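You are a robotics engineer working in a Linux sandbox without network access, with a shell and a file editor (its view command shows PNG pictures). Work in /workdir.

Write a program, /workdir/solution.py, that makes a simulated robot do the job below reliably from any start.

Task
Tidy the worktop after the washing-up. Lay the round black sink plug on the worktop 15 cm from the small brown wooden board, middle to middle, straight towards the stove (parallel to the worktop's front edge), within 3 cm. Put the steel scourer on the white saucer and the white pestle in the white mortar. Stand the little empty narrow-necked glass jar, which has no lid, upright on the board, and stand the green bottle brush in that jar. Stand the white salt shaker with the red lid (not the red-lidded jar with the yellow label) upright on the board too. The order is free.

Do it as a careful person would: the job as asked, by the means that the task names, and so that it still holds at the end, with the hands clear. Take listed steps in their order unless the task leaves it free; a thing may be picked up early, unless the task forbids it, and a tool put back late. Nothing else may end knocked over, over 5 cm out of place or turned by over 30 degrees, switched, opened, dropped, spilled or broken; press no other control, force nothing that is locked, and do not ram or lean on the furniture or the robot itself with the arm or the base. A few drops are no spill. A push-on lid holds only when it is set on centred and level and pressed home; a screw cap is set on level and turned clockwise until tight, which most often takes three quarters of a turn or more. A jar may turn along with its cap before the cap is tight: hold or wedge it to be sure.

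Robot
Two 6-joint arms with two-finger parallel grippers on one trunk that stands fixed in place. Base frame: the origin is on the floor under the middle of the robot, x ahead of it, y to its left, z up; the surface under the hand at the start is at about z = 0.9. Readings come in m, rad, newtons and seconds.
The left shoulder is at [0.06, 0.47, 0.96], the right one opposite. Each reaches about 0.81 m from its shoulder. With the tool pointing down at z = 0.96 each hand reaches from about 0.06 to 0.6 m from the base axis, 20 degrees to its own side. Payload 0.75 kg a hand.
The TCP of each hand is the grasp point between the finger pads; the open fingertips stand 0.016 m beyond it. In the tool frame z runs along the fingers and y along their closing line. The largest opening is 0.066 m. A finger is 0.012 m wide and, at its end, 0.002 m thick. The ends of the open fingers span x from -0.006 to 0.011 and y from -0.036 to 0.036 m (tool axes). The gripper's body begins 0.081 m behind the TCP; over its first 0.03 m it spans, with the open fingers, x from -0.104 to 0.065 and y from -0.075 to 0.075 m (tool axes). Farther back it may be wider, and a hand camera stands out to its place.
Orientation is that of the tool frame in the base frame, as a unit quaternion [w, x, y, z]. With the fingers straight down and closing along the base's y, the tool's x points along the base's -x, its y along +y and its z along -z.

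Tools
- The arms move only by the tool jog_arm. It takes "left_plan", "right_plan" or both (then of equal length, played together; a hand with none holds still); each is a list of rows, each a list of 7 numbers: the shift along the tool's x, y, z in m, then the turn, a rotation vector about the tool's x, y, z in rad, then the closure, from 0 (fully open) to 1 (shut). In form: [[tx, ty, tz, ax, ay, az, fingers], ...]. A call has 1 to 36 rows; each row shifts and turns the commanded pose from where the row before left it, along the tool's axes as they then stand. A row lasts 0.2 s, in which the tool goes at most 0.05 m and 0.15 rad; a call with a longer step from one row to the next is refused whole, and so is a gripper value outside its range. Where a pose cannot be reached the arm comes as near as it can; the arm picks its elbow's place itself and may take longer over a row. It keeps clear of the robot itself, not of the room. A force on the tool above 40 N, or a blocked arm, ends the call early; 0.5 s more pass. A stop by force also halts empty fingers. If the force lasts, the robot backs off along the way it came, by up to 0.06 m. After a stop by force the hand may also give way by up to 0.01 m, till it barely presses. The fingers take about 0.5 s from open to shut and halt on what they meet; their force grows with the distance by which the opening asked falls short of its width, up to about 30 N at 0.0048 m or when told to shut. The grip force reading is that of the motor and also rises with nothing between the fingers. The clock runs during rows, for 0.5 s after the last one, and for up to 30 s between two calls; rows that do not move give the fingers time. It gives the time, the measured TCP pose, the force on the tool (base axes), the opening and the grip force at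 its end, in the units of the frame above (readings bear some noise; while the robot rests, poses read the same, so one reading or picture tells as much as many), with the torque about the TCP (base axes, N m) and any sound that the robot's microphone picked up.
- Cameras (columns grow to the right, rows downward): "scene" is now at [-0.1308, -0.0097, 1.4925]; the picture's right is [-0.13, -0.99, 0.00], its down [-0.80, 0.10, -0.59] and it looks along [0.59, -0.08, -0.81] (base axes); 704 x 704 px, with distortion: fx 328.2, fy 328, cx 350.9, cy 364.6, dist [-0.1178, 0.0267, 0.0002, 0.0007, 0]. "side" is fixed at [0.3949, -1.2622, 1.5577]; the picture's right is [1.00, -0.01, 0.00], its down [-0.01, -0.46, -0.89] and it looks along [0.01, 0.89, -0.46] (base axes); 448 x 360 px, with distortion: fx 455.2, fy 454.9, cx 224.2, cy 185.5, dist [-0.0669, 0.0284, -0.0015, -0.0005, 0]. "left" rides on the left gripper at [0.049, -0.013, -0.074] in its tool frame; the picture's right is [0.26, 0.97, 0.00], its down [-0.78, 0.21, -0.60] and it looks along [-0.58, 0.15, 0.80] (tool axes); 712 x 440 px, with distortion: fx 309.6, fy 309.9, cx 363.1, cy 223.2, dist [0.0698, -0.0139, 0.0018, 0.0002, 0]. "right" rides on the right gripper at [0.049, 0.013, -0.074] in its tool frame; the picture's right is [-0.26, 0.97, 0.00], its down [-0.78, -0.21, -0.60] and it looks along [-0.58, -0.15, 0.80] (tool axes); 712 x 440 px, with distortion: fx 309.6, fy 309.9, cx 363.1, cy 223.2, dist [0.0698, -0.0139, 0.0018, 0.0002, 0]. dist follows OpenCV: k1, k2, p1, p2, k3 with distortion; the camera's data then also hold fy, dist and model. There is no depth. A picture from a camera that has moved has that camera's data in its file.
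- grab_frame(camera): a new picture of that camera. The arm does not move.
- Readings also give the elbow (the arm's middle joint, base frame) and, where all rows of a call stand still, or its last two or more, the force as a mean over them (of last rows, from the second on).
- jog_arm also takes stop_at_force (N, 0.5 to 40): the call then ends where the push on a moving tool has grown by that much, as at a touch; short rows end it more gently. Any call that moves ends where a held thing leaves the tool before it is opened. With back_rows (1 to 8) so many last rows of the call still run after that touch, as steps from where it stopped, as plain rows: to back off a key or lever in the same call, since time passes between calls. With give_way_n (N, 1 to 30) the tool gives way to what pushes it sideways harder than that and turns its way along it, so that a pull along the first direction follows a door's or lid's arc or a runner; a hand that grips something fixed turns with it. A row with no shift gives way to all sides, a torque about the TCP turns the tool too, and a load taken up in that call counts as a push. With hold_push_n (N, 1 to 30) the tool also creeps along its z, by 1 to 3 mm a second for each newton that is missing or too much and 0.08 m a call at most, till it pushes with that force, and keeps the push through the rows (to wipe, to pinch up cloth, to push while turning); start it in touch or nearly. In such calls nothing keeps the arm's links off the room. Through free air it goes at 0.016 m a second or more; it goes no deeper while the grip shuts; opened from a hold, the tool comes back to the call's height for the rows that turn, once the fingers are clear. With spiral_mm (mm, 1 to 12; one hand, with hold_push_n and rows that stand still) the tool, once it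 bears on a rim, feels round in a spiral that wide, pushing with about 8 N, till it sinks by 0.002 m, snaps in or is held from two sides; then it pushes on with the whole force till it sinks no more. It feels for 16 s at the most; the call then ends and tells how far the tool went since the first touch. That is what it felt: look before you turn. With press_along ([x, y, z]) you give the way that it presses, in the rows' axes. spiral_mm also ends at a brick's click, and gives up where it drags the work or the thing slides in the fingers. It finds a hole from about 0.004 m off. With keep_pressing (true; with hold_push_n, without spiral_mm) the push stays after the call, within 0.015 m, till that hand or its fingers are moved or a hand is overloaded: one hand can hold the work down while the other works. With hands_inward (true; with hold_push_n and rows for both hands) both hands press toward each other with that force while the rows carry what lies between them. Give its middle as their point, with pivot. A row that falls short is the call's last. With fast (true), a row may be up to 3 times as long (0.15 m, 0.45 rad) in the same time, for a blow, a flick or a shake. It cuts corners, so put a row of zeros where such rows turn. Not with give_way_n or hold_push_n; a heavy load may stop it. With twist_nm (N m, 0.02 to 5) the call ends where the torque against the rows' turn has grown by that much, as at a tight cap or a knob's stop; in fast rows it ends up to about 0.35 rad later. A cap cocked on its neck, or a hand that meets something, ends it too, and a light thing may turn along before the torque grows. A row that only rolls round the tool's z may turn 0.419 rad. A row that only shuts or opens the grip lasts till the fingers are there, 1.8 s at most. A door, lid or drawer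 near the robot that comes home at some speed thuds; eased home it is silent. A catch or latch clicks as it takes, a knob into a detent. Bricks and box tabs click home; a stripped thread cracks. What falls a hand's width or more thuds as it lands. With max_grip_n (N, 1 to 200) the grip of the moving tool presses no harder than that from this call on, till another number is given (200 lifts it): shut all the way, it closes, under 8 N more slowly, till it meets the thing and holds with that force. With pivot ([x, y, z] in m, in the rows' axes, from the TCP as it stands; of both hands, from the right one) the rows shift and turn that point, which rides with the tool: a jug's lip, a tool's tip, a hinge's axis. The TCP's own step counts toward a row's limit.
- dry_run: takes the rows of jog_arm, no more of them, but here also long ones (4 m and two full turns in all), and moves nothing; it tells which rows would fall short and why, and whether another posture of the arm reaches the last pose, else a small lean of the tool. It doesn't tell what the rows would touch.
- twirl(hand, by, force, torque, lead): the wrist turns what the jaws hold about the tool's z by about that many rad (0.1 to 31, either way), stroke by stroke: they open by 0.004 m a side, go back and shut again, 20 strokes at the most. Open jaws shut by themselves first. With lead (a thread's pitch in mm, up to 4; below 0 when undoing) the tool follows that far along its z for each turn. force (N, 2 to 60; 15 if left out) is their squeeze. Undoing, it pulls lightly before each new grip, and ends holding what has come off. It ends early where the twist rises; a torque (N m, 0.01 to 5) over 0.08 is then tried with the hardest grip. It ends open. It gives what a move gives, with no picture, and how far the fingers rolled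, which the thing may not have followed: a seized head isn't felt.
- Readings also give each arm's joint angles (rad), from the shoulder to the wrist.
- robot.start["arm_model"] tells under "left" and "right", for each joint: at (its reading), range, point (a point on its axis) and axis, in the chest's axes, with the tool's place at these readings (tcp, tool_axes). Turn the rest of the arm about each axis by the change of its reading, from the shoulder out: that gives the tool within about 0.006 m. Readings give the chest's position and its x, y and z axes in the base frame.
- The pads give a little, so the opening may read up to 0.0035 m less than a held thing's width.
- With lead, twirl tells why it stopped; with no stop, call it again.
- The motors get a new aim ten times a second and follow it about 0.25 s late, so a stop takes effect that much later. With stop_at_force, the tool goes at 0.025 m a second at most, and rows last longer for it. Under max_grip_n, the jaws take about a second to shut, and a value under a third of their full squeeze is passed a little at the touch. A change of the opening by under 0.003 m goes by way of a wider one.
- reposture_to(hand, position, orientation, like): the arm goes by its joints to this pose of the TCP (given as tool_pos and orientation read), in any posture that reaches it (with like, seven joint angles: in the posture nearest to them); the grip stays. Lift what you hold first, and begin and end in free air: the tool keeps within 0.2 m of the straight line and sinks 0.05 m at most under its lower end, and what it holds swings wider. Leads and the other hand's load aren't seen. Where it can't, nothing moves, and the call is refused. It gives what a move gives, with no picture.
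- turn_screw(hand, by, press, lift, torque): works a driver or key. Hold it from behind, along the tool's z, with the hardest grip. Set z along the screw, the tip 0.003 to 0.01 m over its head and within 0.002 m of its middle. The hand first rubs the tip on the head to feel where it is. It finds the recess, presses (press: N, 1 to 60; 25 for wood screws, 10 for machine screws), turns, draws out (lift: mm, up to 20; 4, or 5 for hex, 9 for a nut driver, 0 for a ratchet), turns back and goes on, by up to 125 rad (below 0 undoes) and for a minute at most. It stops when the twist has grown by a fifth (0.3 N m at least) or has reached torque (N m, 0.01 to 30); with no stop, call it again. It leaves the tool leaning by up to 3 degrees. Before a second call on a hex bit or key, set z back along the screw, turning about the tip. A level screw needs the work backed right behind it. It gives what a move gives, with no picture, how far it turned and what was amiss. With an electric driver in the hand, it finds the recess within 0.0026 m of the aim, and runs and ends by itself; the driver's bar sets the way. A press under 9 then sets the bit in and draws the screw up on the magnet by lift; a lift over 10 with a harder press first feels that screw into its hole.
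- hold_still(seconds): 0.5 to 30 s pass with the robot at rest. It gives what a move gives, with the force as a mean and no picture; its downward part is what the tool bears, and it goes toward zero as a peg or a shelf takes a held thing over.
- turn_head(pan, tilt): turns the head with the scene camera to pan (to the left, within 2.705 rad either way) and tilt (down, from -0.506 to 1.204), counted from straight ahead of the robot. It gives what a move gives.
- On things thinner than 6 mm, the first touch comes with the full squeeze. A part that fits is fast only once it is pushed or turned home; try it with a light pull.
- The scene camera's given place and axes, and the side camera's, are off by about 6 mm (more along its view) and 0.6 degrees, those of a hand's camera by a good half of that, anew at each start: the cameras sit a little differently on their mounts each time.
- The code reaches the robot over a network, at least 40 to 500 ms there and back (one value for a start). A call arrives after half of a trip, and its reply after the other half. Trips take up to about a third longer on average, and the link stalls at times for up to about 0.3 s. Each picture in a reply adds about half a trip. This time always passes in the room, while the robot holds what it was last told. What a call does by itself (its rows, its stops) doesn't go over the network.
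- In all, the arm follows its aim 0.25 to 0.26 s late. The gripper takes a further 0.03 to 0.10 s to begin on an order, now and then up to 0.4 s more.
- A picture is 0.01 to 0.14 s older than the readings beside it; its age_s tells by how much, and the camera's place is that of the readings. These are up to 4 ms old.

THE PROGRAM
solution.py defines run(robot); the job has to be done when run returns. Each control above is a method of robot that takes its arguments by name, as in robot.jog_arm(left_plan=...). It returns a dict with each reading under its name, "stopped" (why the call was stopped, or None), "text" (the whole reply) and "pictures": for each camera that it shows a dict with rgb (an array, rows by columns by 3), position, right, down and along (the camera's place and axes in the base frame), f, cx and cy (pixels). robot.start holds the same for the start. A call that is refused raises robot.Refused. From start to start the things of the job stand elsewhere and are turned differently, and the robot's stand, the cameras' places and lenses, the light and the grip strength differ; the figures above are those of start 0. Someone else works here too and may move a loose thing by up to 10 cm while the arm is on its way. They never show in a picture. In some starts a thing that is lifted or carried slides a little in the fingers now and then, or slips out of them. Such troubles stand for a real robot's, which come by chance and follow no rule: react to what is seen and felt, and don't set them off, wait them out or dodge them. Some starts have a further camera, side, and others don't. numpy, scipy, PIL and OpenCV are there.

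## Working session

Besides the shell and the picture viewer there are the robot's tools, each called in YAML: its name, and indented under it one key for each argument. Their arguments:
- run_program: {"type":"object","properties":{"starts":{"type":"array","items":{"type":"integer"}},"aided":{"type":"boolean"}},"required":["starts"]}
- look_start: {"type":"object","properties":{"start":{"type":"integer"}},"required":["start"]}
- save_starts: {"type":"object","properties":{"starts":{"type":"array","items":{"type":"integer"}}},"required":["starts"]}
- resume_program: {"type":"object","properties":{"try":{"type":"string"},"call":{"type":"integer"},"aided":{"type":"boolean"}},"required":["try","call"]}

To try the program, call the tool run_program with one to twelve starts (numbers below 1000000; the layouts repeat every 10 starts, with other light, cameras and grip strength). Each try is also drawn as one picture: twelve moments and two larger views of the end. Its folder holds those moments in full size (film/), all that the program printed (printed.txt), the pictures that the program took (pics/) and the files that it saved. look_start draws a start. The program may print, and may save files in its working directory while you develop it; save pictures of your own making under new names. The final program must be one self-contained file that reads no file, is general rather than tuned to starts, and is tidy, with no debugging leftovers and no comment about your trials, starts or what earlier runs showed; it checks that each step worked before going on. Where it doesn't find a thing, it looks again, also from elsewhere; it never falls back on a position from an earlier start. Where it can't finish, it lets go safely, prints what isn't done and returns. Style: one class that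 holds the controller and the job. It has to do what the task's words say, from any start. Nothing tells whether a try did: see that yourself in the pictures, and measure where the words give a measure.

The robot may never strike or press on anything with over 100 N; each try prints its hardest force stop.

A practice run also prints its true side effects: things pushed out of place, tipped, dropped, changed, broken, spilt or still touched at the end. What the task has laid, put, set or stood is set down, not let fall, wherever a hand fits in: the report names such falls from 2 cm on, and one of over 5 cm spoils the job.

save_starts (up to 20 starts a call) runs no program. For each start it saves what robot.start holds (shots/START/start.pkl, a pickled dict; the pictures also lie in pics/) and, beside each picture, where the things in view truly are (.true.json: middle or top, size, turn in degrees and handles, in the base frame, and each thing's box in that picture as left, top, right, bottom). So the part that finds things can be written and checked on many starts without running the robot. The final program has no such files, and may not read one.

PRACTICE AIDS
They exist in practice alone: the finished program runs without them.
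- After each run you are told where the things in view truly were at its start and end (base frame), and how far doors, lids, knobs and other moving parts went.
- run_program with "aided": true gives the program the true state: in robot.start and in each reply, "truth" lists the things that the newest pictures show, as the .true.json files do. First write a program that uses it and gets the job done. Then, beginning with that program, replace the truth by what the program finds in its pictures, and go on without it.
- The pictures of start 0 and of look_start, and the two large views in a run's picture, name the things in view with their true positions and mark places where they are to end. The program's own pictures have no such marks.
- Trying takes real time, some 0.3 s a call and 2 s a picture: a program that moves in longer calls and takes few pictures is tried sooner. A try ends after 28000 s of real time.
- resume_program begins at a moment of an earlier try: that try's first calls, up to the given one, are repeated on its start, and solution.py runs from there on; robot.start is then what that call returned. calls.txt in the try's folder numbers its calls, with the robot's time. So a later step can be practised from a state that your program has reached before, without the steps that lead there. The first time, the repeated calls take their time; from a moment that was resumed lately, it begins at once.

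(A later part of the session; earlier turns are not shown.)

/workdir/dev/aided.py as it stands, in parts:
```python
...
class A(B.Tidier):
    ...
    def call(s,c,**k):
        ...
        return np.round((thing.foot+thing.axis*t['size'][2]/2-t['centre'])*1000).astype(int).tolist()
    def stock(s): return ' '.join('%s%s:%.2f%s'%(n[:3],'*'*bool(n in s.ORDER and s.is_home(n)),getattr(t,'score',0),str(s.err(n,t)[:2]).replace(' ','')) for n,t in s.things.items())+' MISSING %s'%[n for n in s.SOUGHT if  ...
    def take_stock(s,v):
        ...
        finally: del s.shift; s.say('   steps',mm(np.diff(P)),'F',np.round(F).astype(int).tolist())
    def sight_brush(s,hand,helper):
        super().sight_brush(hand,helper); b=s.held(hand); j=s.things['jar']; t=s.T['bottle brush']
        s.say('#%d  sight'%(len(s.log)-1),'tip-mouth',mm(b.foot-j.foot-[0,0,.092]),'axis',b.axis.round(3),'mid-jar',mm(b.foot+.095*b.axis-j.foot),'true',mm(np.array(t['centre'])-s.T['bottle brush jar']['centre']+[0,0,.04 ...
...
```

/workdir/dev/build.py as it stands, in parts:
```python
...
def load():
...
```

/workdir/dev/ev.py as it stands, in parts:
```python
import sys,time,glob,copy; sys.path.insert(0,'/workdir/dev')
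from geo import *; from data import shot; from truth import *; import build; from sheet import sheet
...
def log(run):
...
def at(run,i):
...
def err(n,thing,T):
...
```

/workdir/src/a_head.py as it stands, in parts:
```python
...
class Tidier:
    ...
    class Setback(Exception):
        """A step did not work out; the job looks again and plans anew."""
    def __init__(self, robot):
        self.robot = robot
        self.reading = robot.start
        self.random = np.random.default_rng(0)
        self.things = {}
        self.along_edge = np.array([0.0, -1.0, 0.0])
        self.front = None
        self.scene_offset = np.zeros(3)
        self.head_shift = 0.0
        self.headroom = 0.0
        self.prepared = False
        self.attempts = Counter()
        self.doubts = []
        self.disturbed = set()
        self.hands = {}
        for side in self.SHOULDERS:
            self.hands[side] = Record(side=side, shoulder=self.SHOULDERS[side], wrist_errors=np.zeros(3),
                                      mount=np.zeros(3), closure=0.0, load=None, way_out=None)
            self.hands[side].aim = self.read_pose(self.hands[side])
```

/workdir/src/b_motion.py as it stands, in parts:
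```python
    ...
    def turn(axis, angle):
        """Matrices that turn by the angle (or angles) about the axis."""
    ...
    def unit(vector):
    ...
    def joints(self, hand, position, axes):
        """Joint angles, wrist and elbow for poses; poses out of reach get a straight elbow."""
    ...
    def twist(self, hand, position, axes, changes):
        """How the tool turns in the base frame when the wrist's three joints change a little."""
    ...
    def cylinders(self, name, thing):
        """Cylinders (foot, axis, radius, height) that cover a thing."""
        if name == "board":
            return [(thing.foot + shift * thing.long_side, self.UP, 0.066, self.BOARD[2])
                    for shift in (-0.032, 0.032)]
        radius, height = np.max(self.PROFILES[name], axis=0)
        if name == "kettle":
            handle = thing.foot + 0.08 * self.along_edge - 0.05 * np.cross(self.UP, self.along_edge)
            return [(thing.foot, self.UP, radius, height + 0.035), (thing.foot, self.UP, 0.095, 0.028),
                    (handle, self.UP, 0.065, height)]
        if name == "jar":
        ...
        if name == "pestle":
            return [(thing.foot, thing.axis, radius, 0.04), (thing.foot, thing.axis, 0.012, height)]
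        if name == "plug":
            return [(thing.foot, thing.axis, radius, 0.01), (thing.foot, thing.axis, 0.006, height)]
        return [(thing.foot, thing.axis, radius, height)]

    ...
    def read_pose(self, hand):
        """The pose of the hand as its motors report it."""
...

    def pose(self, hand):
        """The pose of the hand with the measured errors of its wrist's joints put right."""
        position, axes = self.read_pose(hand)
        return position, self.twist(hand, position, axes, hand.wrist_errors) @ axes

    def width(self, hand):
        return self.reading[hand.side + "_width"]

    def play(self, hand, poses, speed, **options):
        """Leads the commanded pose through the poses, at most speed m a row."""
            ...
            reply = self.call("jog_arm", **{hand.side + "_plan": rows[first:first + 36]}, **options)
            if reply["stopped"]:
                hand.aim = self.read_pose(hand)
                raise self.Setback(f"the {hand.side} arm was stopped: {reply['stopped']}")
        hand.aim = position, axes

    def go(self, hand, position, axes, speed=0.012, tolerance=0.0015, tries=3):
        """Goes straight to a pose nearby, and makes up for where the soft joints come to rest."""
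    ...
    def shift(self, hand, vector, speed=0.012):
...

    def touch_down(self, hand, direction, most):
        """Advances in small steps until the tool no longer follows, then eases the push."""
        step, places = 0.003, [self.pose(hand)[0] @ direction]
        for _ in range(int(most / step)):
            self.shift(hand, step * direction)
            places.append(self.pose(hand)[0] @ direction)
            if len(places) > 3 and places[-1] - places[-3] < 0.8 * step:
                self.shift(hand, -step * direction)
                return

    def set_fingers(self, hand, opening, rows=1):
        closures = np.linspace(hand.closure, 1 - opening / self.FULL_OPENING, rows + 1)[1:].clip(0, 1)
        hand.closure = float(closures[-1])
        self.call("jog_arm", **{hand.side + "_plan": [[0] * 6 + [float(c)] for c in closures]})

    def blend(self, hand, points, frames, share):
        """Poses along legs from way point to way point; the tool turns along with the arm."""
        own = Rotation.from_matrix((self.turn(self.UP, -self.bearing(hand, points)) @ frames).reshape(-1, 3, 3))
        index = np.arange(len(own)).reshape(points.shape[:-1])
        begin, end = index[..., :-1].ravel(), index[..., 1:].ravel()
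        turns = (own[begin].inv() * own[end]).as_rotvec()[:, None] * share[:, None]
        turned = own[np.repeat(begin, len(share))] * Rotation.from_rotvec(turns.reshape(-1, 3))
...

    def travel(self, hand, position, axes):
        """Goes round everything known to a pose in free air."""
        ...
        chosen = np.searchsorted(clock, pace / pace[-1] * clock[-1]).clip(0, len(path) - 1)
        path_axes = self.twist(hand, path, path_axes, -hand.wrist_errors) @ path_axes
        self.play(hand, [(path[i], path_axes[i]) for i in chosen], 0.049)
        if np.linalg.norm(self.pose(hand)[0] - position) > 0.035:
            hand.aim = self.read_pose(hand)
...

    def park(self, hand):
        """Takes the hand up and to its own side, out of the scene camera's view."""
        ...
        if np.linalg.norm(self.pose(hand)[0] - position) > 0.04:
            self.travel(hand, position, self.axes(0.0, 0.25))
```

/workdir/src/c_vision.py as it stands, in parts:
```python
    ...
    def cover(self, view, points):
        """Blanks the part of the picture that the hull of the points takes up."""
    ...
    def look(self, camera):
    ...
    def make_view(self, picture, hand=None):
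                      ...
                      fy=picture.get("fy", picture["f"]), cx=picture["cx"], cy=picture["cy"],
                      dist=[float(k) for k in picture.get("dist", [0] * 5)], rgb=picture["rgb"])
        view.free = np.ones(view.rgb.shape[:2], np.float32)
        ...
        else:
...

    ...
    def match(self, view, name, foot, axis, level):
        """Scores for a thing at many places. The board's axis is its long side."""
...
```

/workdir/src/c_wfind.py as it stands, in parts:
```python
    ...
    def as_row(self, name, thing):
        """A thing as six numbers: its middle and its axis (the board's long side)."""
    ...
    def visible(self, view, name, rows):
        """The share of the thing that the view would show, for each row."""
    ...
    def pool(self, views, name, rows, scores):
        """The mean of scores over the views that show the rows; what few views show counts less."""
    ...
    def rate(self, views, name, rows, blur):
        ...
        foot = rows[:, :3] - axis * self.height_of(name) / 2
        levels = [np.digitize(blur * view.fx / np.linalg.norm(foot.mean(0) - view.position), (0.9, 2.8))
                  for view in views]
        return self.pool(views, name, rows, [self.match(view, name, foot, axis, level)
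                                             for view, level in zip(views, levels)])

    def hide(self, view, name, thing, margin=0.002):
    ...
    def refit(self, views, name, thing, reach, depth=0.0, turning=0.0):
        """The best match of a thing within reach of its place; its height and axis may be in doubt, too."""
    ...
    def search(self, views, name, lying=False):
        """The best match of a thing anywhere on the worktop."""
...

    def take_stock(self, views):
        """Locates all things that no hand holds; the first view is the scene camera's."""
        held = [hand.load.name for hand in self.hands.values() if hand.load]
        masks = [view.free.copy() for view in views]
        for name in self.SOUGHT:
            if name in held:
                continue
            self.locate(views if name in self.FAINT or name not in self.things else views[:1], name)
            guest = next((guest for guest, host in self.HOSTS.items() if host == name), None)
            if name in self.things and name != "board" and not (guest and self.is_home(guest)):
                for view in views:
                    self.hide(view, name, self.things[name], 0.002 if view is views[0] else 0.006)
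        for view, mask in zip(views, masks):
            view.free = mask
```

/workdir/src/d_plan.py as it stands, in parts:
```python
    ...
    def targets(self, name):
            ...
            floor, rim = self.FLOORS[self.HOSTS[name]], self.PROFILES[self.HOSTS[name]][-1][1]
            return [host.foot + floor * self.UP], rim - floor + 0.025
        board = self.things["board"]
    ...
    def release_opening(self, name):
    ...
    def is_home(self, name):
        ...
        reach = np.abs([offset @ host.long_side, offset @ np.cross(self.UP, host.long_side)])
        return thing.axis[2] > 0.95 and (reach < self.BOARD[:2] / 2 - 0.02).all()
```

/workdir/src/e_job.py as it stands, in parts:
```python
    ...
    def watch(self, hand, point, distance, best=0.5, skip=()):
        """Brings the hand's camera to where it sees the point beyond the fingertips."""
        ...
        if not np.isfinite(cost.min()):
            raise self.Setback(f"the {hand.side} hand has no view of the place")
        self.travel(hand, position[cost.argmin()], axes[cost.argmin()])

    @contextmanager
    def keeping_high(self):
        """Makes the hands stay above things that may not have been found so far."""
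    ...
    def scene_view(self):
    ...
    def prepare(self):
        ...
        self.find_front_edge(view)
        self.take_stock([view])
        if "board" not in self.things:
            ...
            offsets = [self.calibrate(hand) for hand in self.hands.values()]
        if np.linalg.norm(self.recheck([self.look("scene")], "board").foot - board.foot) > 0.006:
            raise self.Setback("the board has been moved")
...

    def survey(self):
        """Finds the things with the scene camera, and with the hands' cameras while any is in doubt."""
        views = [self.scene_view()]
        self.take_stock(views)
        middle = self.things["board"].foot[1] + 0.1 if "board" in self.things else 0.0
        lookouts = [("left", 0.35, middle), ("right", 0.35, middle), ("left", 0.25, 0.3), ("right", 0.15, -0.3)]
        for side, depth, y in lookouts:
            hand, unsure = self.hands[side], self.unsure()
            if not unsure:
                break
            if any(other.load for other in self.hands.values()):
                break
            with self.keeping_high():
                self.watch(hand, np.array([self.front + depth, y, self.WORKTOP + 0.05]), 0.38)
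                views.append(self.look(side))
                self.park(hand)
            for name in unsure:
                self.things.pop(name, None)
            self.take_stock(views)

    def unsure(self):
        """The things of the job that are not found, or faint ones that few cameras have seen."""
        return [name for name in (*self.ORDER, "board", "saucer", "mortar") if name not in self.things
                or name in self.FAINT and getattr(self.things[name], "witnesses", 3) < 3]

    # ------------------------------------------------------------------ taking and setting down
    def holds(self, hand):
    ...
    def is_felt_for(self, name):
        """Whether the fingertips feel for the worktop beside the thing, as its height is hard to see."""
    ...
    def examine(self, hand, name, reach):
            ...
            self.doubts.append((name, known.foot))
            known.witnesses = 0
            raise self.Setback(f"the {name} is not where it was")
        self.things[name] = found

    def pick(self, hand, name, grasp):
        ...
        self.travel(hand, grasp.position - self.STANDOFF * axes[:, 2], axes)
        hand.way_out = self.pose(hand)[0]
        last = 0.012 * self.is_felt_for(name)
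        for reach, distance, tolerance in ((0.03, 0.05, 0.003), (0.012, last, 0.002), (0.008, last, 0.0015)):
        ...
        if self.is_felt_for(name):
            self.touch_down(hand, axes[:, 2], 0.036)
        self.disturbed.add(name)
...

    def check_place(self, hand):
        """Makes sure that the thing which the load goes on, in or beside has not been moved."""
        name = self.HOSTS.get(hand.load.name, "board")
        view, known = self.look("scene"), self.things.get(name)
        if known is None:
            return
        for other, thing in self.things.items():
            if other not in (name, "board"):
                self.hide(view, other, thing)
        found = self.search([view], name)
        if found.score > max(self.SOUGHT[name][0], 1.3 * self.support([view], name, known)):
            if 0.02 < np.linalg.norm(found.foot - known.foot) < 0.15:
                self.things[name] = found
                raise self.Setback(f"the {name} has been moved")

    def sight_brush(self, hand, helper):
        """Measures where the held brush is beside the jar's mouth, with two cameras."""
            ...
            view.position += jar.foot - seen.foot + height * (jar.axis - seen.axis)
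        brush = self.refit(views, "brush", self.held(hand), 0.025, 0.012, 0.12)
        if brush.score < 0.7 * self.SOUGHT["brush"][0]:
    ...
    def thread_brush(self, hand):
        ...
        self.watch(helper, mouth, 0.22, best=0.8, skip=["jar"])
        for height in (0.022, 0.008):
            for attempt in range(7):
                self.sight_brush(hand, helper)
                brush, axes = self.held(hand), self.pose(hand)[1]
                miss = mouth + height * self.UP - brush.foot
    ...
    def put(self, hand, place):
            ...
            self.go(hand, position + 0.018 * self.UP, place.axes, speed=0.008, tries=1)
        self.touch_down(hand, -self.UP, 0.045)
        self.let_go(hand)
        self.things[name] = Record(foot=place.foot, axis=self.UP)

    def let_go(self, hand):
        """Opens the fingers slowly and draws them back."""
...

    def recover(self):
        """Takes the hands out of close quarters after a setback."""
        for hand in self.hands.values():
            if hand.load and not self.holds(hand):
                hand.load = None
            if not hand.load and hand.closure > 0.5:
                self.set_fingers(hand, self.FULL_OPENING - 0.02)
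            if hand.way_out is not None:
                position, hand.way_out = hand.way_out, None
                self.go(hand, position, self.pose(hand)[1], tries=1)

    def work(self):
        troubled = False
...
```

```bash
cd /workdir; cat > dev/ed.py <<'EOF'
def sub(p,a,b,n=1):
    p='/workdir/src/'+p; s=open(p).read(); assert s.count(a)>=1,('missing',a[:60]); assert n==0 or s.count(a)==n,('count',s.count(a),a[:60]); open(p,'w').write(s.replace(a,b))
def meth(p,name,new):
    "replace a method"
    import re
    p='/workdir/src/'+p; s=open(p).read()
    m=re.search(r'^(    @\w+\n)?    def %s\(.*?(?=^    def |^    @|^    # ----|^def |\Z)'%name,s,re.S|re.M); assert m,name
    tail=m.group(0)[len(m.group(0).rstrip('\n')):]
    open(p,'w').write(s[:m.start()]+(new.strip('\n')+tail if new else '')+s[m.end():])
EOF
cat > tmp/e1.py <<'EOF'
import sys; sys.path.insert(0,'/workdir/dev')
from ed import *
sub('a_head.py','mount=np.zeros(3), closure=0.0,','mount=np.zeros(3), offset=np.zeros(3), closure=0.0,')
sub('a_head.py','        self.head_shift = 0.0\n','        self.background = None\n        self.head_shift = 0.0\n')
meth('b_motion.py','pose','''
    def pose(self, hand):
        """The pose of the hand with its measured errors put right."""
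        position, axes = self.read_pose(hand)
        return position - hand.offset, self.twist(hand, position, axes, hand.wrist_errors) @ axes
''')
meth('b_motion.py','touch_down','''
    def touch_down(self, hand, direction, most):
        """Advances in small steps until the tool no longer follows, then eases the push.

        Friction holds a resting arm for a while, so a halt counts sooner once the tool has been seen to move.
        """
        step, start = 0.003, self.pose(hand)[0]
        gone, halts, patience = 0.0, 0, 12
        for _ in range(40):
            self.shift(hand, step * direction)
            progress = (self.pose(hand)[0] - start) @ direction - gone
            gone += progress
            halts = halts + 1 if progress < 0.45 * step else 0
            patience = 3 if progress > 0.8 * step else patience
            push = -direction @ self.reading[hand.side + "_force"]
            if halts >= patience or (halts and push > 22):
                self.shift(hand, -step * min(halts, 4) * direction)
                return
            if gone > most:
                return
''')
sub('b_motion.py','''        path_axes = self.twist(hand, path, path_axes, -hand.wrist_errors) @ path_axes
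        self.play(hand, [(path[i], path_axes[i]) for i in chosen], 0.049)
''','''        poses = list(zip(path + hand.offset, self.twist(hand, path, path_axes, -hand.wrist_errors) @ path_axes))
        pitch = angles[chosen, 4]
        straight = np.abs(pitch) < 0.22
        straight[[0, -1]] = False
        for leg in np.split(np.arange(len(chosen)), np.nonzero(np.diff(straight))[0] + 1):
            if straight[leg[0]] and pitch[leg[0] - 1] * pitch[leg[-1] + 1] < 0:
                self.swing(hand, *poses[chosen[leg[-1] + 1]])
            else:
                self.play(hand, [poses[i] for i in chosen[leg]], 0.049)
''')
sub('b_motion.py','''    def travel(self, hand''','''    def swing(self, hand, position, axes):
        """Goes to a pose nearby joint by joint, which takes the wrist safely through its dead point."""
        x, y, z, w = Rotation.from_matrix(axes).as_quat().tolist()
        like = np.insert(self.joints(hand, position, axes)[0], 2, 0.0).tolist()
        reply = self.call("reposture_to", hand=hand.side, position=position.tolist(), orientation=[w, x, y, z], like=like)
        hand.aim = position, axes
        self.check_stop(hand, reply)

    def travel(self, hand''')
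sub('b_motion.py','''            if reply["stopped"]:
                hand.aim = self.read_pose(hand)
                raise self.Setback(f"the {hand.side} arm was stopped: {reply['stopped']}")
''','''            self.check_stop(hand, reply)
''')
sub('b_motion.py','''    def play(self''','''    def check_stop(self, hand, reply):
        if reply["stopped"]:
            hand.aim = self.read_pose(hand)
            raise self.Setback(f"the {hand.side} arm was stopped: {reply['stopped']}")

    def play(self''')
sub('b_motion.py','''            self.travel(hand, position, self.axes(0.0, 0.25))
''','''            self.travel(hand, position, self.axes(0.0, 0.25))
        if abs(self.reading[hand.side + "_joint angles"][4]) > 1.7:
            self.swing(hand, position, self.axes(0.0, 0.25))
''')
sub('c_vision.py','''rgb=picture["rgb"])''','''rgb=picture["rgb"], background=None)''')
sub('c_wfind.py','''        levels = [np.digitize(blur * view.fx / np.linalg.norm(foot.mean(0) - view.position), (0.9, 2.8))
                  for view in views]
        return self.pool(views, name, rows, [self.match(view, name, foot, axis, level)
                                             for view, level in zip(views, levels)])
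''','''        scores = []
        for view in views:
            level = np.digitize(blur * view.fx / np.linalg.norm(foot.mean(0) - view.position), (0.9, 2.8))
            scores.append(self.match(view, name, foot, axis, level))
            if view.background:
                scores[-1] -= self.match(view.background, name, foot, axis, level).clip(0)
        return self.pool(views, name, rows, scores)
''')
meth('c_wfind.py','hide','''
    def without(self, view, names, margin=0.002):
        """A copy of the view in which the parts that these things take up are left out of all matches."""
        view = Record(**{**vars(view), "free": view.free.copy()})
        for name in names:
            for foot, axis, radius, height in self.cylinders(name, self.things[name]):
                ring = self.turn(axis, np.arange(16) * np.pi / 8) @ self.unit(np.cross(axis, (0.3, 1, 0.1)))
                points = foot + (radius + margin) * ring + np.linspace(0, height, 6)[:, None, None] * axis
                self.cover(view, points.reshape(-1, 3))
        return view
''')
meth('c_wfind.py','recheck','''
    def recheck(self, view, name):
        """The match of a thing near its known place, or None if it is hidden. In a vessel it may lean any way."""
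        thing = self.things[name]
        in_front = [other for other in self.things if other not in (name, "board", "saucer", "mortar")
                    and (name in ("board", "saucer", "mortar") or self.things[other].foot[0] < thing.foot[0])]
        in_vessel = name in ("pestle", "brush") and self.is_home(name)
        if name == "brush" and in_vessel:
            in_front = ["jar"]
        view = self.without(view, in_front)
        if self.visible(view, name, self.as_row(name, thing)[None])[0] < 0.3:
            return None
        if in_vessel:
            found = self.refit([view], name, Record(foot=thing.foot, axis=self.UP), 0.03, 0.004, 0.45)
        else:
            found = self.refit([view], name, thing, 0.02, turning=0.03 * (name == "board" or thing.axis[2] < 0.7))
        found.score *= self.trust(name, found)
        return found
''')
meth('c_wfind.py','support','''
    def trust(self, name, thing):
        """A factor that lowers the score of a match at places where a close look did not bear it out."""
        return 0.8 ** sum(which == name and np.linalg.norm(place - thing.foot) < 0.025 for which, place in self.doubts)

    def support(self, views, name, thing):
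        """How well the views bear a match out, when each may be off by a little."""
        scores = [[self.refit([view], name, thing, 0.008).score] for view in views]
        return self.pool(views, name, self.as_row(name, thing)[None], scores)[0] * self.trust(name, thing)
''')
meth('c_wfind.py','locate','''
    def find_anew(self, views, name, unsure=()):
        """The best match of a thing among the other known things; the first view is the scene camera's.

        What matches just as well in the first picture of the bare worktop does not count.
        """
        others = [other for other in self.things if other not in (name, "board", self.HOSTS.get(name), *unsure)]
        views = [self.without(view, others, 0.002 if view is views[0] else 0.006) for view in views]
        views[0].background = self.background
        found = self.search(views, name, lying=name == "brush")
        if name in self.disturbed and name in self.TALL and name != "brush":
            lying = self.search(views, name, lying=True)
            found = lying if 0.85 * lying.score > found.score else found
        return found
''')
meth('c_wfind.py','take_stock','''
    def take_stock(self, views):
        """Confirms each thing that no hand holds at its known place, or else finds it anew or forgets it."""
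        held = [hand.load.name for hand in self.hands.values() if hand.load]
        unsure = {}
        for name in (name for name in self.SOUGHT if name not in held):
            known = self.things.get(name)
            there = self.recheck(views[0], name) if known else Record(score=0.0)
            if known and there and there.score > max(self.SOUGHT[name][0], 0.75 * known.score):
                self.things[name] = there
            elif there:
                unsure[name] = there.score
        for name in list(unsure):
            least, score = self.SOUGHT[name][0], unsure.pop(name)
            found = self.find_anew(views, name, unsure)
            if found.score > max(least, 1.3 * score):
                self.things[name] = found
            elif score > 0.5 * least:
                self.things[name].score = score
            else:
                self.things.pop(name, None)
''')
meth('e_job.py','survey','''
    def survey(self):
        """Finds the things with the scene camera; the hands' cameras help at first and when any is missing."""
        views = [self.scene_view()]
        self.take_stock(views)
        if any(hand.load for hand in self.hands.values()):
            return
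        if self.missing():
            self.background = None
        middle = self.things["board"].foot[1] + 0.1 if "board" in self.things else 0.0
        lookouts = [("left", 0.35, middle), ("right", 0.35, middle), ("left", 0.22, 0.3), ("right", 0.15, -0.3)]
        for side, depth, y in lookouts:
            if self.background or (len(views) > 2 and not self.missing()):
                break
            with self.keeping_high():
                self.watch(self.hands[side], np.array([self.front + depth, y, self.WORKTOP + 0.05]), 0.38)
                views.append(self.look(side))
                self.park(self.hands[side])
            for name in self.FAINT:
                if not self.is_home(name):
                    self.things.pop(name, None)
            self.take_stock(views)
        if not self.background and not self.missing():
            self.background = self.without(views[0], self.things)
''')
meth('e_job.py','unsure','''
    def missing(self):
        return [name for name in (*self.ORDER, "board", "saucer", "mortar") if name not in self.things]
''')
sub('e_job.py','''        if np.linalg.norm(self.recheck([self.look("scene")], "board").foot - board.foot) > 0.006:''','''        if np.linalg.norm(self.refit([self.look("scene")], "board", board, 0.02).foot - board.foot) > 0.006:''')
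sub('e_job.py','''            raise self.Setback(f"the {hand.side} hand has no view of the place")
''','''            raise self.Setback(f"the {hand.side} hand has no view of the place")
        if hand.closure:
            self.set_fingers(hand, self.FULL_OPENING)
''')
sub('e_job.py','''            known.witnesses = 0
            raise self.Setback(f"the {name} is not where it was")
''','''            known.score = np.inf
            raise self.Setback(f"the {name} is not where it was")
        if reach > 0.02 and not self.is_felt_for(name):
            offset = np.clip(hand.offset + 0.8 * (found.foot - known.foot), -0.016, 0.016)
            found.foot = found.foot - (offset - hand.offset)
            hand.offset = offset
''')
sub('e_job.py','''        hand.way_out = self.pose(hand)[0]
        last =''','''        hand.way_out = Record(position=self.pose(hand)[0], opening=grip.opening)
        last =''')
sub('e_job.py','''        hand.way_out = self.pose(hand)[0]
        if name''','''        hand.way_out = Record(position=self.pose(hand)[0], opening=self.release_opening(name))
        if name''')
meth('e_job.py','check_place','''
    def check_place(self, hand):
        """Makes sure that the thing which the load goes on, in or beside has not been moved."""
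        name = self.HOSTS.get(hand.load.name, "board")
        view, known = self.look("scene"), self.things[name]
        there = self.recheck(view, name)
        if there and there.score > 0.75 * known.score:
            found = there
        else:
            found = self.find_anew([view], name)
            if found.score < max(self.SOUGHT[name][0], 1.3 * there.score if there else 0.0):
                return
        if 0.012 < np.linalg.norm(found.foot - known.foot) < 0.15:
            self.things[name] = found
            raise self.Setback(f"the {name} has been moved")
''')
sub('e_job.py','self.held(hand), 0.025, 0.012, 0.12)','self.held(hand), reach, 0.4 * reach, 0.12)')
sub('e_job.py','def sight_brush(self, hand, helper):','def sight_brush(self, hand, helper, reach):')
sub('e_job.py','''        for height in (0.022, 0.008):
''','''        reach = 0.04
        for height in (0.022, 0.008):
''')
sub('e_job.py','''                self.sight_brush(hand, helper)
''','''                self.sight_brush(hand, helper, reach)
                reach = 0.015
''')
sub('e_job.py','''        self.touch_down(hand, -self.UP, 0.045)
        self.let_go(hand)
        self.things[name] = Record(foot=place.foot, axis=self.UP)
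''','''        self.touch_down(hand, -self.UP, 0.05)
        self.things[name] = Record(foot=place.foot, axis=self.UP, score=0.0)
        self.let_go(hand)
''')
meth('e_job.py','recover','''
    def recover(self):
        """Takes the hands out of close quarters after a setback."""
        for hand in self.hands.values():
            if hand.load and not self.holds(hand):
                hand.load = None
            way_out, hand.way_out = hand.way_out, None
            if way_out:
                if not hand.load:
                    self.set_fingers(hand, way_out.opening, rows=3)
                self.go(hand, way_out.position, self.pose(hand)[1], tries=1)
''')
sub('d_plan.py','rim - floor + 0.025','rim - floor + 0.03')
sub('d_plan.py','self.BOARD[:2] / 2 - 0.02)','self.BOARD[:2] / 2 - 0.016)')
EOF
python3 tmp/e1.py
sed -i "s/def sight_brush(s,hand,helper):/def sight_brush(s,hand,helper,r):/; s/super().sight_brush(hand,helper)/super().sight_brush(hand,helper,r)/" dev/aided.py
cat > solution.py <<'EOF'
import sys; sys.path.insert(0,'/workdir/dev')
from aided import run
EOF
cat > dev/t21.py <<'EOF'
# replay of surveys with the background from the first one
from ev import *
def stock(t,T): return ' '.join('%s%s:%.2f%s'%(n[:3],'*'*bool(n in t.ORDER and t.is_home(n)),h.score,str(err(n,h,T)[:2]).replace(' ','') if n in NAMES else '') for n,h in t.things.items())+str(t.missing())
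for a in sys.argv[1:]:
    run,idx=a.split(':'); L=log(run)
    def fix(t):
        for h in t.things.values():
            if not hasattr(h,'score'): h.score=0.
    t0,v0,_=at(run,7); t0.things=L[10][4]['things']; bg=t0.without(v0,t0.things)
    for i in map(int,idx.split(',')):
        t,v,T=at(run,i); fix(t); t.background=bg; c=time.time(); t.take_stock([v]); print(i,stock(t,T),'%.1f'%(time.time()-c))
EOF
cd dev; python3 t21.py 008_start0:17,32,42,50,68 008_start7:17,27,37,45,53,69
```

```text
17 boa:1.01[4,1] ket:0.57 plu:0.90[1,-2] sha:0.54[4,1] spi:0.32 sau:0.68[-1,0] mor:0.65[1,0] bru:0.90[7,1] jar:0.57[4,2] pes:0.76[1,2] sco*:0.45[6,-4][] 0.6
32 boa:1.01[4,1] ket:0.56 sha:0.52[3,1] spi:0.32 sau:0.67[-1,0] mor:0.65[1,0] bru:0.89[6,1] jar:0.58[2,2] sco*:0.43[6,-4] plu*:0.85[4,1] pes:0.42[3,0][] 0.5
42 boa:0.99[5,1] ket:0.56 spi:0.63 sau:0.66[-1,0] mor:0.65[1,0] bru:0.89[7,1] jar:0.56[2,2] sco*:0.45[6,-4] plu*:0.84[4,1] pes:0.63[503,-650] sha*:0.60[5,0][] 0.5
50 boa:0.92[5,1] ket:0.57 spi:0.65 sau:0.67[-1,0] mor:0.65[1,0] bru:0.89[6,1] sco*:0.44[6,-4] plu*:0.85[4,2] pes:0.64[503,-650] sha*:0.60[4,1] jar*:0.57[5,0][] 0.5
68 boa:1.00[5,1] ket:0.56 spi:0.64 sau:0.67[-1,-1] mor:0.66[1,0] sco*:0.42[7,-4] plu*:0.84[4,1] pes:0.64[503,-649] sha*:0.64[5,1] jar*:0.55[5,0] bru:0.63[34,-16][] 0.6
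17 boa:0.93[9,4] ket:0.45 plu:0.97[8,4] sha:0.56[7,4] spi:0.59 sau:0.75[7,1] mor:0.53[6,3] bru:1.01[9,8] jar:0.49[8,6] pes:0.40[7,5] sco*:0.63[4,5][] 0.5
27 boa:0.94[9,4] ket:0.45 sha:0.56[7,4] spi:0.59 sau:0.73[7,1] mor:0.52[6,3] bru:1.00[9,8] jar:0.48[7,6] sco*:0.62[5,-1] pes:0.40[8,5] plu*:0.93[7,6][] 0.5
37 boa:0.92[9,4] ket:0.46 sha:0.62[6,5] spi:0.59 sau:0.76[7,1] mor:0.53[6,3] bru:1.01[10,7] jar:0.52[8,6] sco*:0.61[4,5] plu*:0.93[7,6] pes*:0.62[24,9][] 0.6
45 boa:0.83[9,5] ket:0.46 spi:0.56 sau:0.73[7,1] mor:0.51[7,3] bru:1.00[9,8] jar:0.45[7,6] sco*:0.62[5,-1] plu*:0.93[7,6] pes*:0.62[22,9] sha*:0.68[7,6][] 0.6
53 boa:0.91[9,5] ket:0.46 spi:0.57 sau:0.75[7,1] mor:0.53[6,3] bru:1.01[9,8] sco*:0.62[4,5] plu*:0.93[7,6] pes*:0.60[23,10] sha*:0.69[7,5] jar*:0.52[10,5][] 0.6
69 boa:0.91[9,5] ket:0.46 spi:0.56 sau:0.74[7,2] mor:0.53[6,3] sco*:0.62[5,0] plu*:0.94[7,6] pes*:0.61[24,9] sha*:0.61[7,7] jar*:0.51[11,5] bru:0.67[35,7][] 0.6
```

```bash
cd /workdir; cat > tmp/e2.py <<'EOF'
import sys; sys.path.insert(0,'/workdir/dev')
from ed import *
sub('c_wfind.py','''0.03, 0.004, 0.45)
''','''0.03, 0.004, 0.45)
            found.foot, found.axis = thing.foot, found.axis if name == "pestle" else self.UP
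''')
sub('b_motion.py','''        if name == "plug":
            return [(thing.foot, thing.axis, radius, 0.01)''','''        if name == "brush" and thing.axis[2] > 0.7:
            return [(thing.foot + 0.1 * self.UP, self.UP, 0.028, height - 0.1)]
        if name == "plug":
            return [(thing.foot, thing.axis, radius, 0.01)''')
EOF
python3 tmp/e2.py; cd dev;  python3 t21.py 008_start0:68 008_start7:69
```

```text
68 boa:1.00[5,1] ket:0.56 spi:0.64 sau:0.67[-1,-1] mor:0.66[1,0] sco*:0.42[7,-4] plu*:0.84[4,1] pes:0.64[503,-649] sha*:0.57[6,1] jar*:0.55[5,0] bru*:0.63[10,3][] 0.5
69 boa:0.91[9,5] ket:0.46 spi:0.56 sau:0.74[7,2] mor:0.53[6,3] sco*:0.62[5,0] plu*:0.94[7,6] pes*:0.61[22,9] sha*:0.63[7,6] jar*:0.51[11,5] bru*:0.68[3,3][] 0.5
```

run_program:
  starts: [1,2,3,4,5,6]
  aided: true

```text
start 1: the program ran to its end; ended at 362 s after 296 calls; force stops 0; side effects: none; picture: runs/010_start1/film.png
truly, at the start (base frame, m): sink plug middle [0.308, 0.097, 0.912], turned -31.0 degrees; worktop beside the sink top [0.39, 0.03, 0.9], turned -90.0 degrees; steel scourer middle [0.425, 0.099, 0.915], turned 157.0 degrees; saucer middle [0.346, 0.289, 0.91], turned -43.0 degrees; pestle middle [0.532, 0.221, 0.962], turned 48.0 degrees; mortar middle [0.554, 0.373, 0.933], turned -146.0 degrees; bottle brush jar middle [0.636, 0.105, 0.946], turned 83.0 degrees; small wooden board middle [0.399, -0.079, 0.906], turned -90.0 degrees; bottle brush middle [0.339, -0.34, 0.907], turned 0.0 degrees; soap bottle top [0.636, 0.105, 0.905], turned 83.0 degrees; salt shaker middle [0.541, 0.1, 0.956], turned -80.0 degrees; kettle lid middle [0.475, -0.439, 1.143], turned to -0.0 degrees (shut 0.0, open 82.0); electric kettle middle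 [0.457, -0.462, 1.036], turned -128.0 degrees; kettle switch middle [0.408, -0.524, 0.938], turned to -0.0 degrees (shut 0.0, open 14.0); big saucepan lid middle [0.398, -0.624, 0.926], turned 91.0 degrees; salt shaker lid middle [0.541, 0.1, 1.004], turned -80.0 degrees
truly, at the end (base frame, m): sink plug middle [0.402, -0.225, 0.912], turned -62.0 degrees; worktop beside the sink top [0.39, 0.03, 0.9], turned -90.0 degrees; steel scourer middle [0.342, 0.297, 0.92], turned 171.0 degrees; saucer middle [0.346, 0.298, 0.91], turned -41.0 degrees; pestle middle [0.539, 0.37, 0.954], turned 58.0 degrees; mortar middle [0.554, 0.373, 0.933], turned -146.0 degrees; bottle brush jar middle [0.358, -0.088, 0.958], turned 52.0 degrees; small wooden board middle [0.399, -0.078, 0.906], turned -90.0 degrees; bottle brush middle [0.361, -0.083, 1.012], turned 131.0 degrees; soap bottle top [0.358, -0.088, 0.917], turned 52.0 degrees; salt shaker middle [0.443, -0.085, 0.968], turned -99.0 degrees; kettle lid middle [0.475, -0.439, 1.143], turned to -0.0 degrees (shut 0.0, open 82.0); electric kettle middle [0.457, -0.462, 1.036], turned -128.0 degrees; kettle switch middle [0.408, -0.524, 0.938], turned to -0.0 degrees (shut 0.0, open 14.0); big saucepan lid middle [0.398, -0.624, 0.926], turned 91.0 degrees; kettle base middle [0.478, -0.435, 0.911], turned -128.0 degrees
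truly, parts that move: kettle lid turns from 0 (shut) to 82 (open) degrees: -0 at the start, -0 to -0 on the way, -0 at the end; kettle switch turns from 0 (shut) to 14 (open) degrees: -0 at the start, -0 to -0 on the way, -0 at the end
The worktop is tidy.

start 2: the program ran to its end; ended at 555 s after 458 calls; force stops 0; side effects: none; picture: runs/010_start2/film.png
truly, at the start (base frame, m): sink plug middle [0.269, 0.161, 0.912], turned 92.0 degrees; worktop beside the sink top [0.39, 0.03, 0.9], turned -90.0 degrees; steel scourer middle [0.442, 0.136, 0.915], turned 43.0 degrees; saucer middle [0.358, 0.355, 0.91], turned 169.0 degrees; pestle middle [0.521, 0.162, 0.962], turned 147.0 degrees; mortar middle [0.563, 0.303, 0.933], turned -83.0 degrees; bottle brush jar middle [0.515, 0.027, 0.946], turned 152.0 degrees; small wooden board middle [0.337, -0.038, 0.906], turned -90.0 degrees; bottle brush middle [0.339, -0.34, 0.907], turned 0.0 degrees; soap bottle top [0.515, 0.027, 0.905], turned 152.0 degrees; salt shaker middle [0.63, 0.014, 0.956], turned -105.0 degrees; salt shaker lid middle [0.63, 0.014, 1.004], turned -105.0 degrees; kettle lid middle [0.475, -0.439, 1.143], turned to -0.0 degrees (shut 0.0, open 82.0); electric kettle middle [0.457, -0.462, 1.036], turned -128.0 degrees
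truly, at the end (base frame, m): sink plug middle [0.341, -0.189, 0.912], turned 69.0 degrees; worktop beside the sink top [0.39, 0.03, 0.9], turned -90.0 degrees; steel scourer middle [0.347, 0.355, 0.92], turned 68.0 degrees; saucer middle [0.354, 0.357, 0.91], turned 171.0 degrees; pestle middle [0.57, 0.296, 0.974], turned 161.0 degrees; mortar middle [0.563, 0.303, 0.933], turned -83.0 degrees; bottle brush jar middle [0.331, -0.036, 0.958], turned 128.0 degrees; small wooden board middle [0.337, -0.038, 0.906], turned -90.0 degrees; bottle brush middle [0.327, -0.041, 1.011], turned 137.0 degrees; soap bottle top [0.331, -0.036, 0.917], turned 128.0 degrees; salt shaker middle [0.411, -0.027, 0.968], turned -119.0 degrees; kettle lid middle [0.475, -0.439, 1.143], turned to -0.0 degrees (shut 0.0, open 82.0); electric kettle middle [0.457, -0.462, 1.036], turned -128.0 degrees; kettle switch middle [0.408, -0.524, 0.938], turned to -0.0 degrees (shut 0.0, open 14.0); big saucepan lid middle [0.398, -0.624, 0.926], turned 91.0 degrees; kettle base middle [0.478, -0.435, 0.911], turned -128.0 degrees
truly, parts that move: kettle lid turns from 0 (shut) to 82 (open) degrees: -0 at the start, -0 to -0 on the way, -0 at the end; kettle switch turns from 0 (shut) to 14 (open) degrees: -0 at the start, -0 to -0 on the way, -0 at the end; browning dial turns from 0 (shut) to 270 (open) degrees: 0 at the start, 0 to 0 on the way, 0 at the end
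Setback: the board has been moved.
Setback: the board has been moved.
Not done: shaker.

start 3: the program ran to its end; ended at 391 s after 303 calls; force stops 0; side effects: none; picture: runs/010_start3/film.png
truly, at the start (base frame, m): sink plug middle [0.353, 0.221, 0.912], turned -104.0 degrees; worktop beside the sink top [0.44, 0.18, 0.9], turned -90.0 degrees; steel scourer middle [0.465, 0.223, 0.915], turned -158.0 degrees; saucer middle [0.42, 0.472, 0.91], turned -177.0 degrees; pestle middle [0.551, 0.215, 0.962], turned -13.0 degrees; mortar middle [0.639, 0.422, 0.933], turned -46.0 degrees; bottle brush jar middle [0.659, 0.175, 0.946], turned 6.0 degrees; small wooden board middle [0.442, 0.103, 0.906], turned -90.0 degrees; bottle brush middle [0.389, -0.19, 0.907], turned 0.0 degrees; soap bottle top [0.659, 0.175, 0.905], turned 6.0 degrees; salt shaker middle [0.743, 0.234, 0.956], turned 93.0 degrees; big saucepan lid middle [0.448, -0.474, 0.926], turned 91.0 degrees; kettle lid middle [0.525, -0.289, 1.143], turned to -0.0 degrees (shut 0.0, open 82.0); kettle switch middle [0.458, -0.374, 0.938], turned to -0.0 degrees (shut 0.0, open 14.0); electric kettle middle [0.507, -0.312, 1.036], turned -128.0 degrees; browning dial middle [0.61, -0.428, 0.952], turned to 0.0 degrees (shut 0.0, open 270.0)
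truly, at the end (base frame, m): sink plug middle [0.446, -0.04, 0.912], turned -119.0 degrees; worktop beside the sink top [0.44, 0.18, 0.9], turned -90.0 degrees; steel scourer middle [0.412, 0.476, 0.92], turned -111.0 degrees; saucer middle [0.416, 0.473, 0.91], turned -177.0 degrees; pestle middle [0.648, 0.42, 0.974], turned 10.0 degrees; mortar middle [0.639, 0.422, 0.933], turned -46.0 degrees; bottle brush jar middle [0.413, 0.092, 0.958], turned -14.0 degrees; small wooden board middle [0.443, 0.102, 0.906], turned -90.0 degrees; bottle brush middle [0.417, 0.089, 1.012], turned 134.0 degrees; soap bottle top [0.413, 0.092, 0.917], turned -14.0 degrees; salt shaker middle [0.486, 0.096, 0.968], turned 108.0 degrees; kettle lid middle [0.525, -0.289, 1.143], turned to -0.0 degrees (shut 0.0, open 82.0); big saucepan lid middle [0.448, -0.474, 0.926], turned 91.0 degrees; kettle switch middle [0.458, -0.374, 0.938], turned to -0.0 degrees (shut 0.0, open 14.0); electric kettle middle [0.507, -0.312, 1.036], turned -128.0 degrees; browning dial middle [0.61, -0.428, 0.952], turned to 0.0 degrees (shut 0.0, open 270.0)
truly, parts that move: kettle lid turns from 0 (shut) to 82 (open) degrees: -0 at the start, -0 to -0 on the way, -0 at the end; kettle switch turns from 0 (shut) to 14 (open) degrees: -0 at the start, -0 to -0 on the way, -0 at the end; browning dial turns from 0 (shut) to 270 (open) degrees: 0 at the start, 0 to 0 on the way, 0 at the end
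The worktop is tidy.

start 4: the program ran to its end; ended at 346 s after 278 calls; force stops 0; side effects: none; picture: runs/010_start4/film.png
truly, at the start (base frame, m): sink plug middle [0.38, -0.033, 0.912], turned 0.0 degrees; worktop beside the sink top [0.44, -0.12, 0.9], turned -90.0 degrees; steel scourer middle [0.478, 0.049, 0.915], turned -89.0 degrees; saucer middle [0.378, 0.175, 0.91], turned -86.0 degrees; pestle middle [0.467, -0.076, 0.962], turned -168.0 degrees; mortar middle [0.665, 0.226, 0.933], turned -38.0 degrees; bottle brush jar middle [0.598, -0.124, 0.946], turned -78.0 degrees; small wooden board middle [0.413, -0.184, 0.906], turned -90.0 degrees; bottle brush middle [0.389, -0.49, 0.907], turned 0.0 degrees; soap bottle top [0.598, -0.124, 0.905], turned -78.0 degrees; salt shaker middle [0.681, -0.103, 0.956], turned -120.0 degrees; salt shaker lid middle [0.681, -0.103, 1.004], turned -120.0 degrees
truly, at the end (base frame, m): sink plug middle [0.415, -0.333, 0.912], turned -30.0 degrees; worktop beside the sink top [0.44, -0.12, 0.9], turned -90.0 degrees; steel scourer middle [0.478, 0.049, 0.915], turned -89.0 degrees; saucer middle [0.378, 0.175, 0.91], turned -86.0 degrees; pestle middle [0.674, 0.215, 0.974], turned -136.0 degrees; mortar middle [0.665, 0.226, 0.933], turned -38.0 degrees; bottle brush jar middle [0.369, -0.163, 0.958], turned -64.0 degrees; small wooden board middle [0.415, -0.182, 0.906], turned -90.0 degrees; bottle brush middle [0.374, -0.167, 1.01], turned 128.0 degrees; soap bottle top [0.369, -0.163, 0.917], turned -64.0 degrees; salt shaker middle [0.448, -0.202, 0.968], turned -82.0 degrees; kettle lid middle [0.525, -0.589, 1.143], turned to -0.0 degrees (shut 0.0, open 82.0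); electric kettle middle [0.507, -0.612, 1.036], turned -128.0 degrees; kettle switch middle [0.458, -0.674, 0.938], turned to -0.0 degrees (shut 0.0, open 14.0); salt shaker lid middle [0.448, -0.202, 1.016], turned -82.0 degrees; kettle base middle [0.528, -0.585, 0.911], turned -128.0 degrees
truly, parts that move: kettle lid turns from 0 (shut) to 82 (open) degrees: -0 at the start, -0 to -0 on the way, -0 at the end; kettle switch turns from 0 (shut) to 14 (open) degrees: -0 at the start, -0 to -0 on the way, -0 at the end
Not done: scourer.

start 5: the program ran to its end; ended at 405 s after 301 calls; force stops 0; side effects: none; picture: runs/010_start5/film.png
truly, at the start (base frame, m): sink plug middle [0.358, 0.172, 0.912], turned -125.0 degrees; worktop beside the sink top [0.44, 0.13, 0.9], turned -90.0 degrees; steel scourer middle [0.472, 0.19, 0.915], turned -79.0 degrees; saucer middle [0.392, 0.378, 0.91], turned -148.0 degrees; pestle middle [0.569, 0.135, 0.962], turned 132.0 degrees; mortar middle [0.669, 0.415, 0.933], turned 172.0 degrees; bottle brush jar middle [0.596, 0.251, 0.946], turned -91.0 degrees; small wooden board middle [0.422, 0.051, 0.906], turned -90.0 degrees; bottle brush middle [0.389, -0.24, 0.907], turned 0.0 degrees; soap bottle top [0.596, 0.251, 0.905], turned -91.0 degrees; salt shaker middle [0.691, 0.139, 0.956], turned -23.0 degrees; kettle lid middle [0.525, -0.339, 1.143], turned to -0.0 degrees (shut 0.0, open 82.0); big saucepan lid middle [0.448, -0.524, 0.926], turned 91.0 degrees; kettle switch middle [0.458, -0.424, 0.938], turned to -0.0 degrees (shut 0.0, open 14.0); electric kettle middle [0.507, -0.362, 1.036], turned -128.0 degrees; kettle base middle [0.528, -0.335, 0.911], turned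 -128.0 degrees
truly, at the end (base frame, m): sink plug middle [0.432, -0.11, 0.912], turned -140.0 degrees; worktop beside the sink top [0.44, 0.13, 0.9], turned -90.0 degrees; steel scourer middle [0.372, 0.378, 0.92], turned -61.0 degrees; saucer middle [0.389, 0.382, 0.91], turned -148.0 degrees; pestle middle [0.655, 0.418, 0.954], turned -151.0 degrees; mortar middle [0.669, 0.415, 0.933], turned 172.0 degrees; bottle brush jar middle [0.37, 0.032, 0.958], turned -124.0 degrees; small wooden board middle [0.422, 0.051, 0.906], turned -90.0 degrees; bottle brush middle [0.368, 0.027, 1.012], turned 136.0 degrees; soap bottle top [0.37, 0.032, 0.917], turned -124.0 degrees; salt shaker middle [0.449, 0.041, 0.968], turned -91.0 degrees; kettle lid middle [0.525, -0.339, 1.143], turned to -0.0 degrees (shut 0.0, open 82.0); big saucepan lid middle [0.448, -0.524, 0.926], turned 91.0 degrees; kettle switch middle [0.458, -0.424, 0.938], turned to -0.0 degrees (shut 0.0, open 14.0); electric kettle middle [0.507, -0.362, 1.036], turned -128.0 degrees; kettle base middle [0.528, -0.335, 0.911], turned -128.0 degrees
truly, parts that move: kettle lid turns from 0 (shut) to 82 (open) degrees: -0 at the start, -0 to -0 on the way, -0 at the end; kettle switch turns from 0 (shut) to 14 (open) degrees: -0 at the start, -0 to -0 on the way, -0 at the end; browning dial turns from 0 (shut) to 270 (open) degrees: 0 at the start, 0 to 0 on the way, 0 at the end
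Not done: pestle.

start 6: the program ran to its end; ended at 409 s after 319 calls; force stops 0; side effects: none; picture: runs/010_start6/film.png
truly, at the start (base frame, m): sink plug middle [0.371, 0.159, 0.912], turned 116.0 degrees; worktop beside the sink top [0.39, 0.03, 0.9], turned -90.0 degrees; steel scourer middle [0.4, 0.072, 0.915], turned 157.0 degrees; saucer middle [0.386, 0.341, 0.91], turned 174.0 degrees; pestle middle [0.505, 0.073, 0.962], turned -68.0 degrees; mortar middle [0.602, 0.281, 0.933], turned -33.0 degrees; bottle brush jar middle [0.568, -0.116, 0.946], turned 41.0 degrees; small wooden board middle [0.408, -0.079, 0.906], turned -90.0 degrees; bottle brush middle [0.339, -0.34, 0.907], turned 0.0 degrees; soap bottle top [0.568, -0.116, 0.905], turned 41.0 degrees; salt shaker middle [0.645, 0.093, 0.956], turned 9.0 degrees; kettle lid middle [0.475, -0.439, 1.143], turned to -0.0 degrees (shut 0.0, open 82.0); salt shaker lid middle [0.645, 0.093, 1.004], turned 9.0 degrees; electric kettle middle [0.457, -0.462, 1.036], turned -128.0 degrees
truly, at the end (base frame, m): sink plug middle [0.42, -0.223, 0.912], turned 85.0 degrees; worktop beside the sink top [0.39, 0.03, 0.9], turned -90.0 degrees; steel scourer middle [0.369, 0.331, 0.919], turned -176.0 degrees; saucer middle [0.383, 0.339, 0.91], turned 175.0 degrees; pestle middle [0.601, 0.27, 0.974], turned -46.0 degrees; mortar middle [0.602, 0.281, 0.933], turned -33.0 degrees; bottle brush jar middle [0.365, -0.073, 0.958], turned 36.0 degrees; small wooden board middle [0.408, -0.079, 0.906], turned -90.0 degrees; bottle brush middle [0.37, -0.076, 1.012], turned 131.0 degrees; soap bottle top [0.365, -0.073, 0.917], turned 36.0 degrees; salt shaker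 middle [0.451, -0.065, 0.968], turned -12.0 degrees; kettle lid middle [0.475, -0.439, 1.143], turned to -0.0 degrees (shut 0.0, open 82.0); electric kettle middle [0.457, -0.462, 1.036], turned -128.0 degrees; kettle switch middle [0.408, -0.524, 0.938], turned to -0.0 degrees (shut 0.0, open 14.0); big saucepan lid middle [0.398, -0.624, 0.926], turned 91.0 degrees; kettle base middle [0.478, -0.435, 0.911], turned -128.0 degrees
truly, parts that move: kettle lid turns from 0 (shut) to 82 (open) degrees: -0 at the start, -0 to -0 on the way, -0 at the end; kettle switch turns from 0 (shut) to 14 (open) degrees: -0 at the start, -0 to -0 on the way, -0 at the end; browning dial turns from 0 (shut) to 270 (open) degrees: 0 at the start, 0 to 0 on the way, 0 at the end
The worktop is tidy.
```

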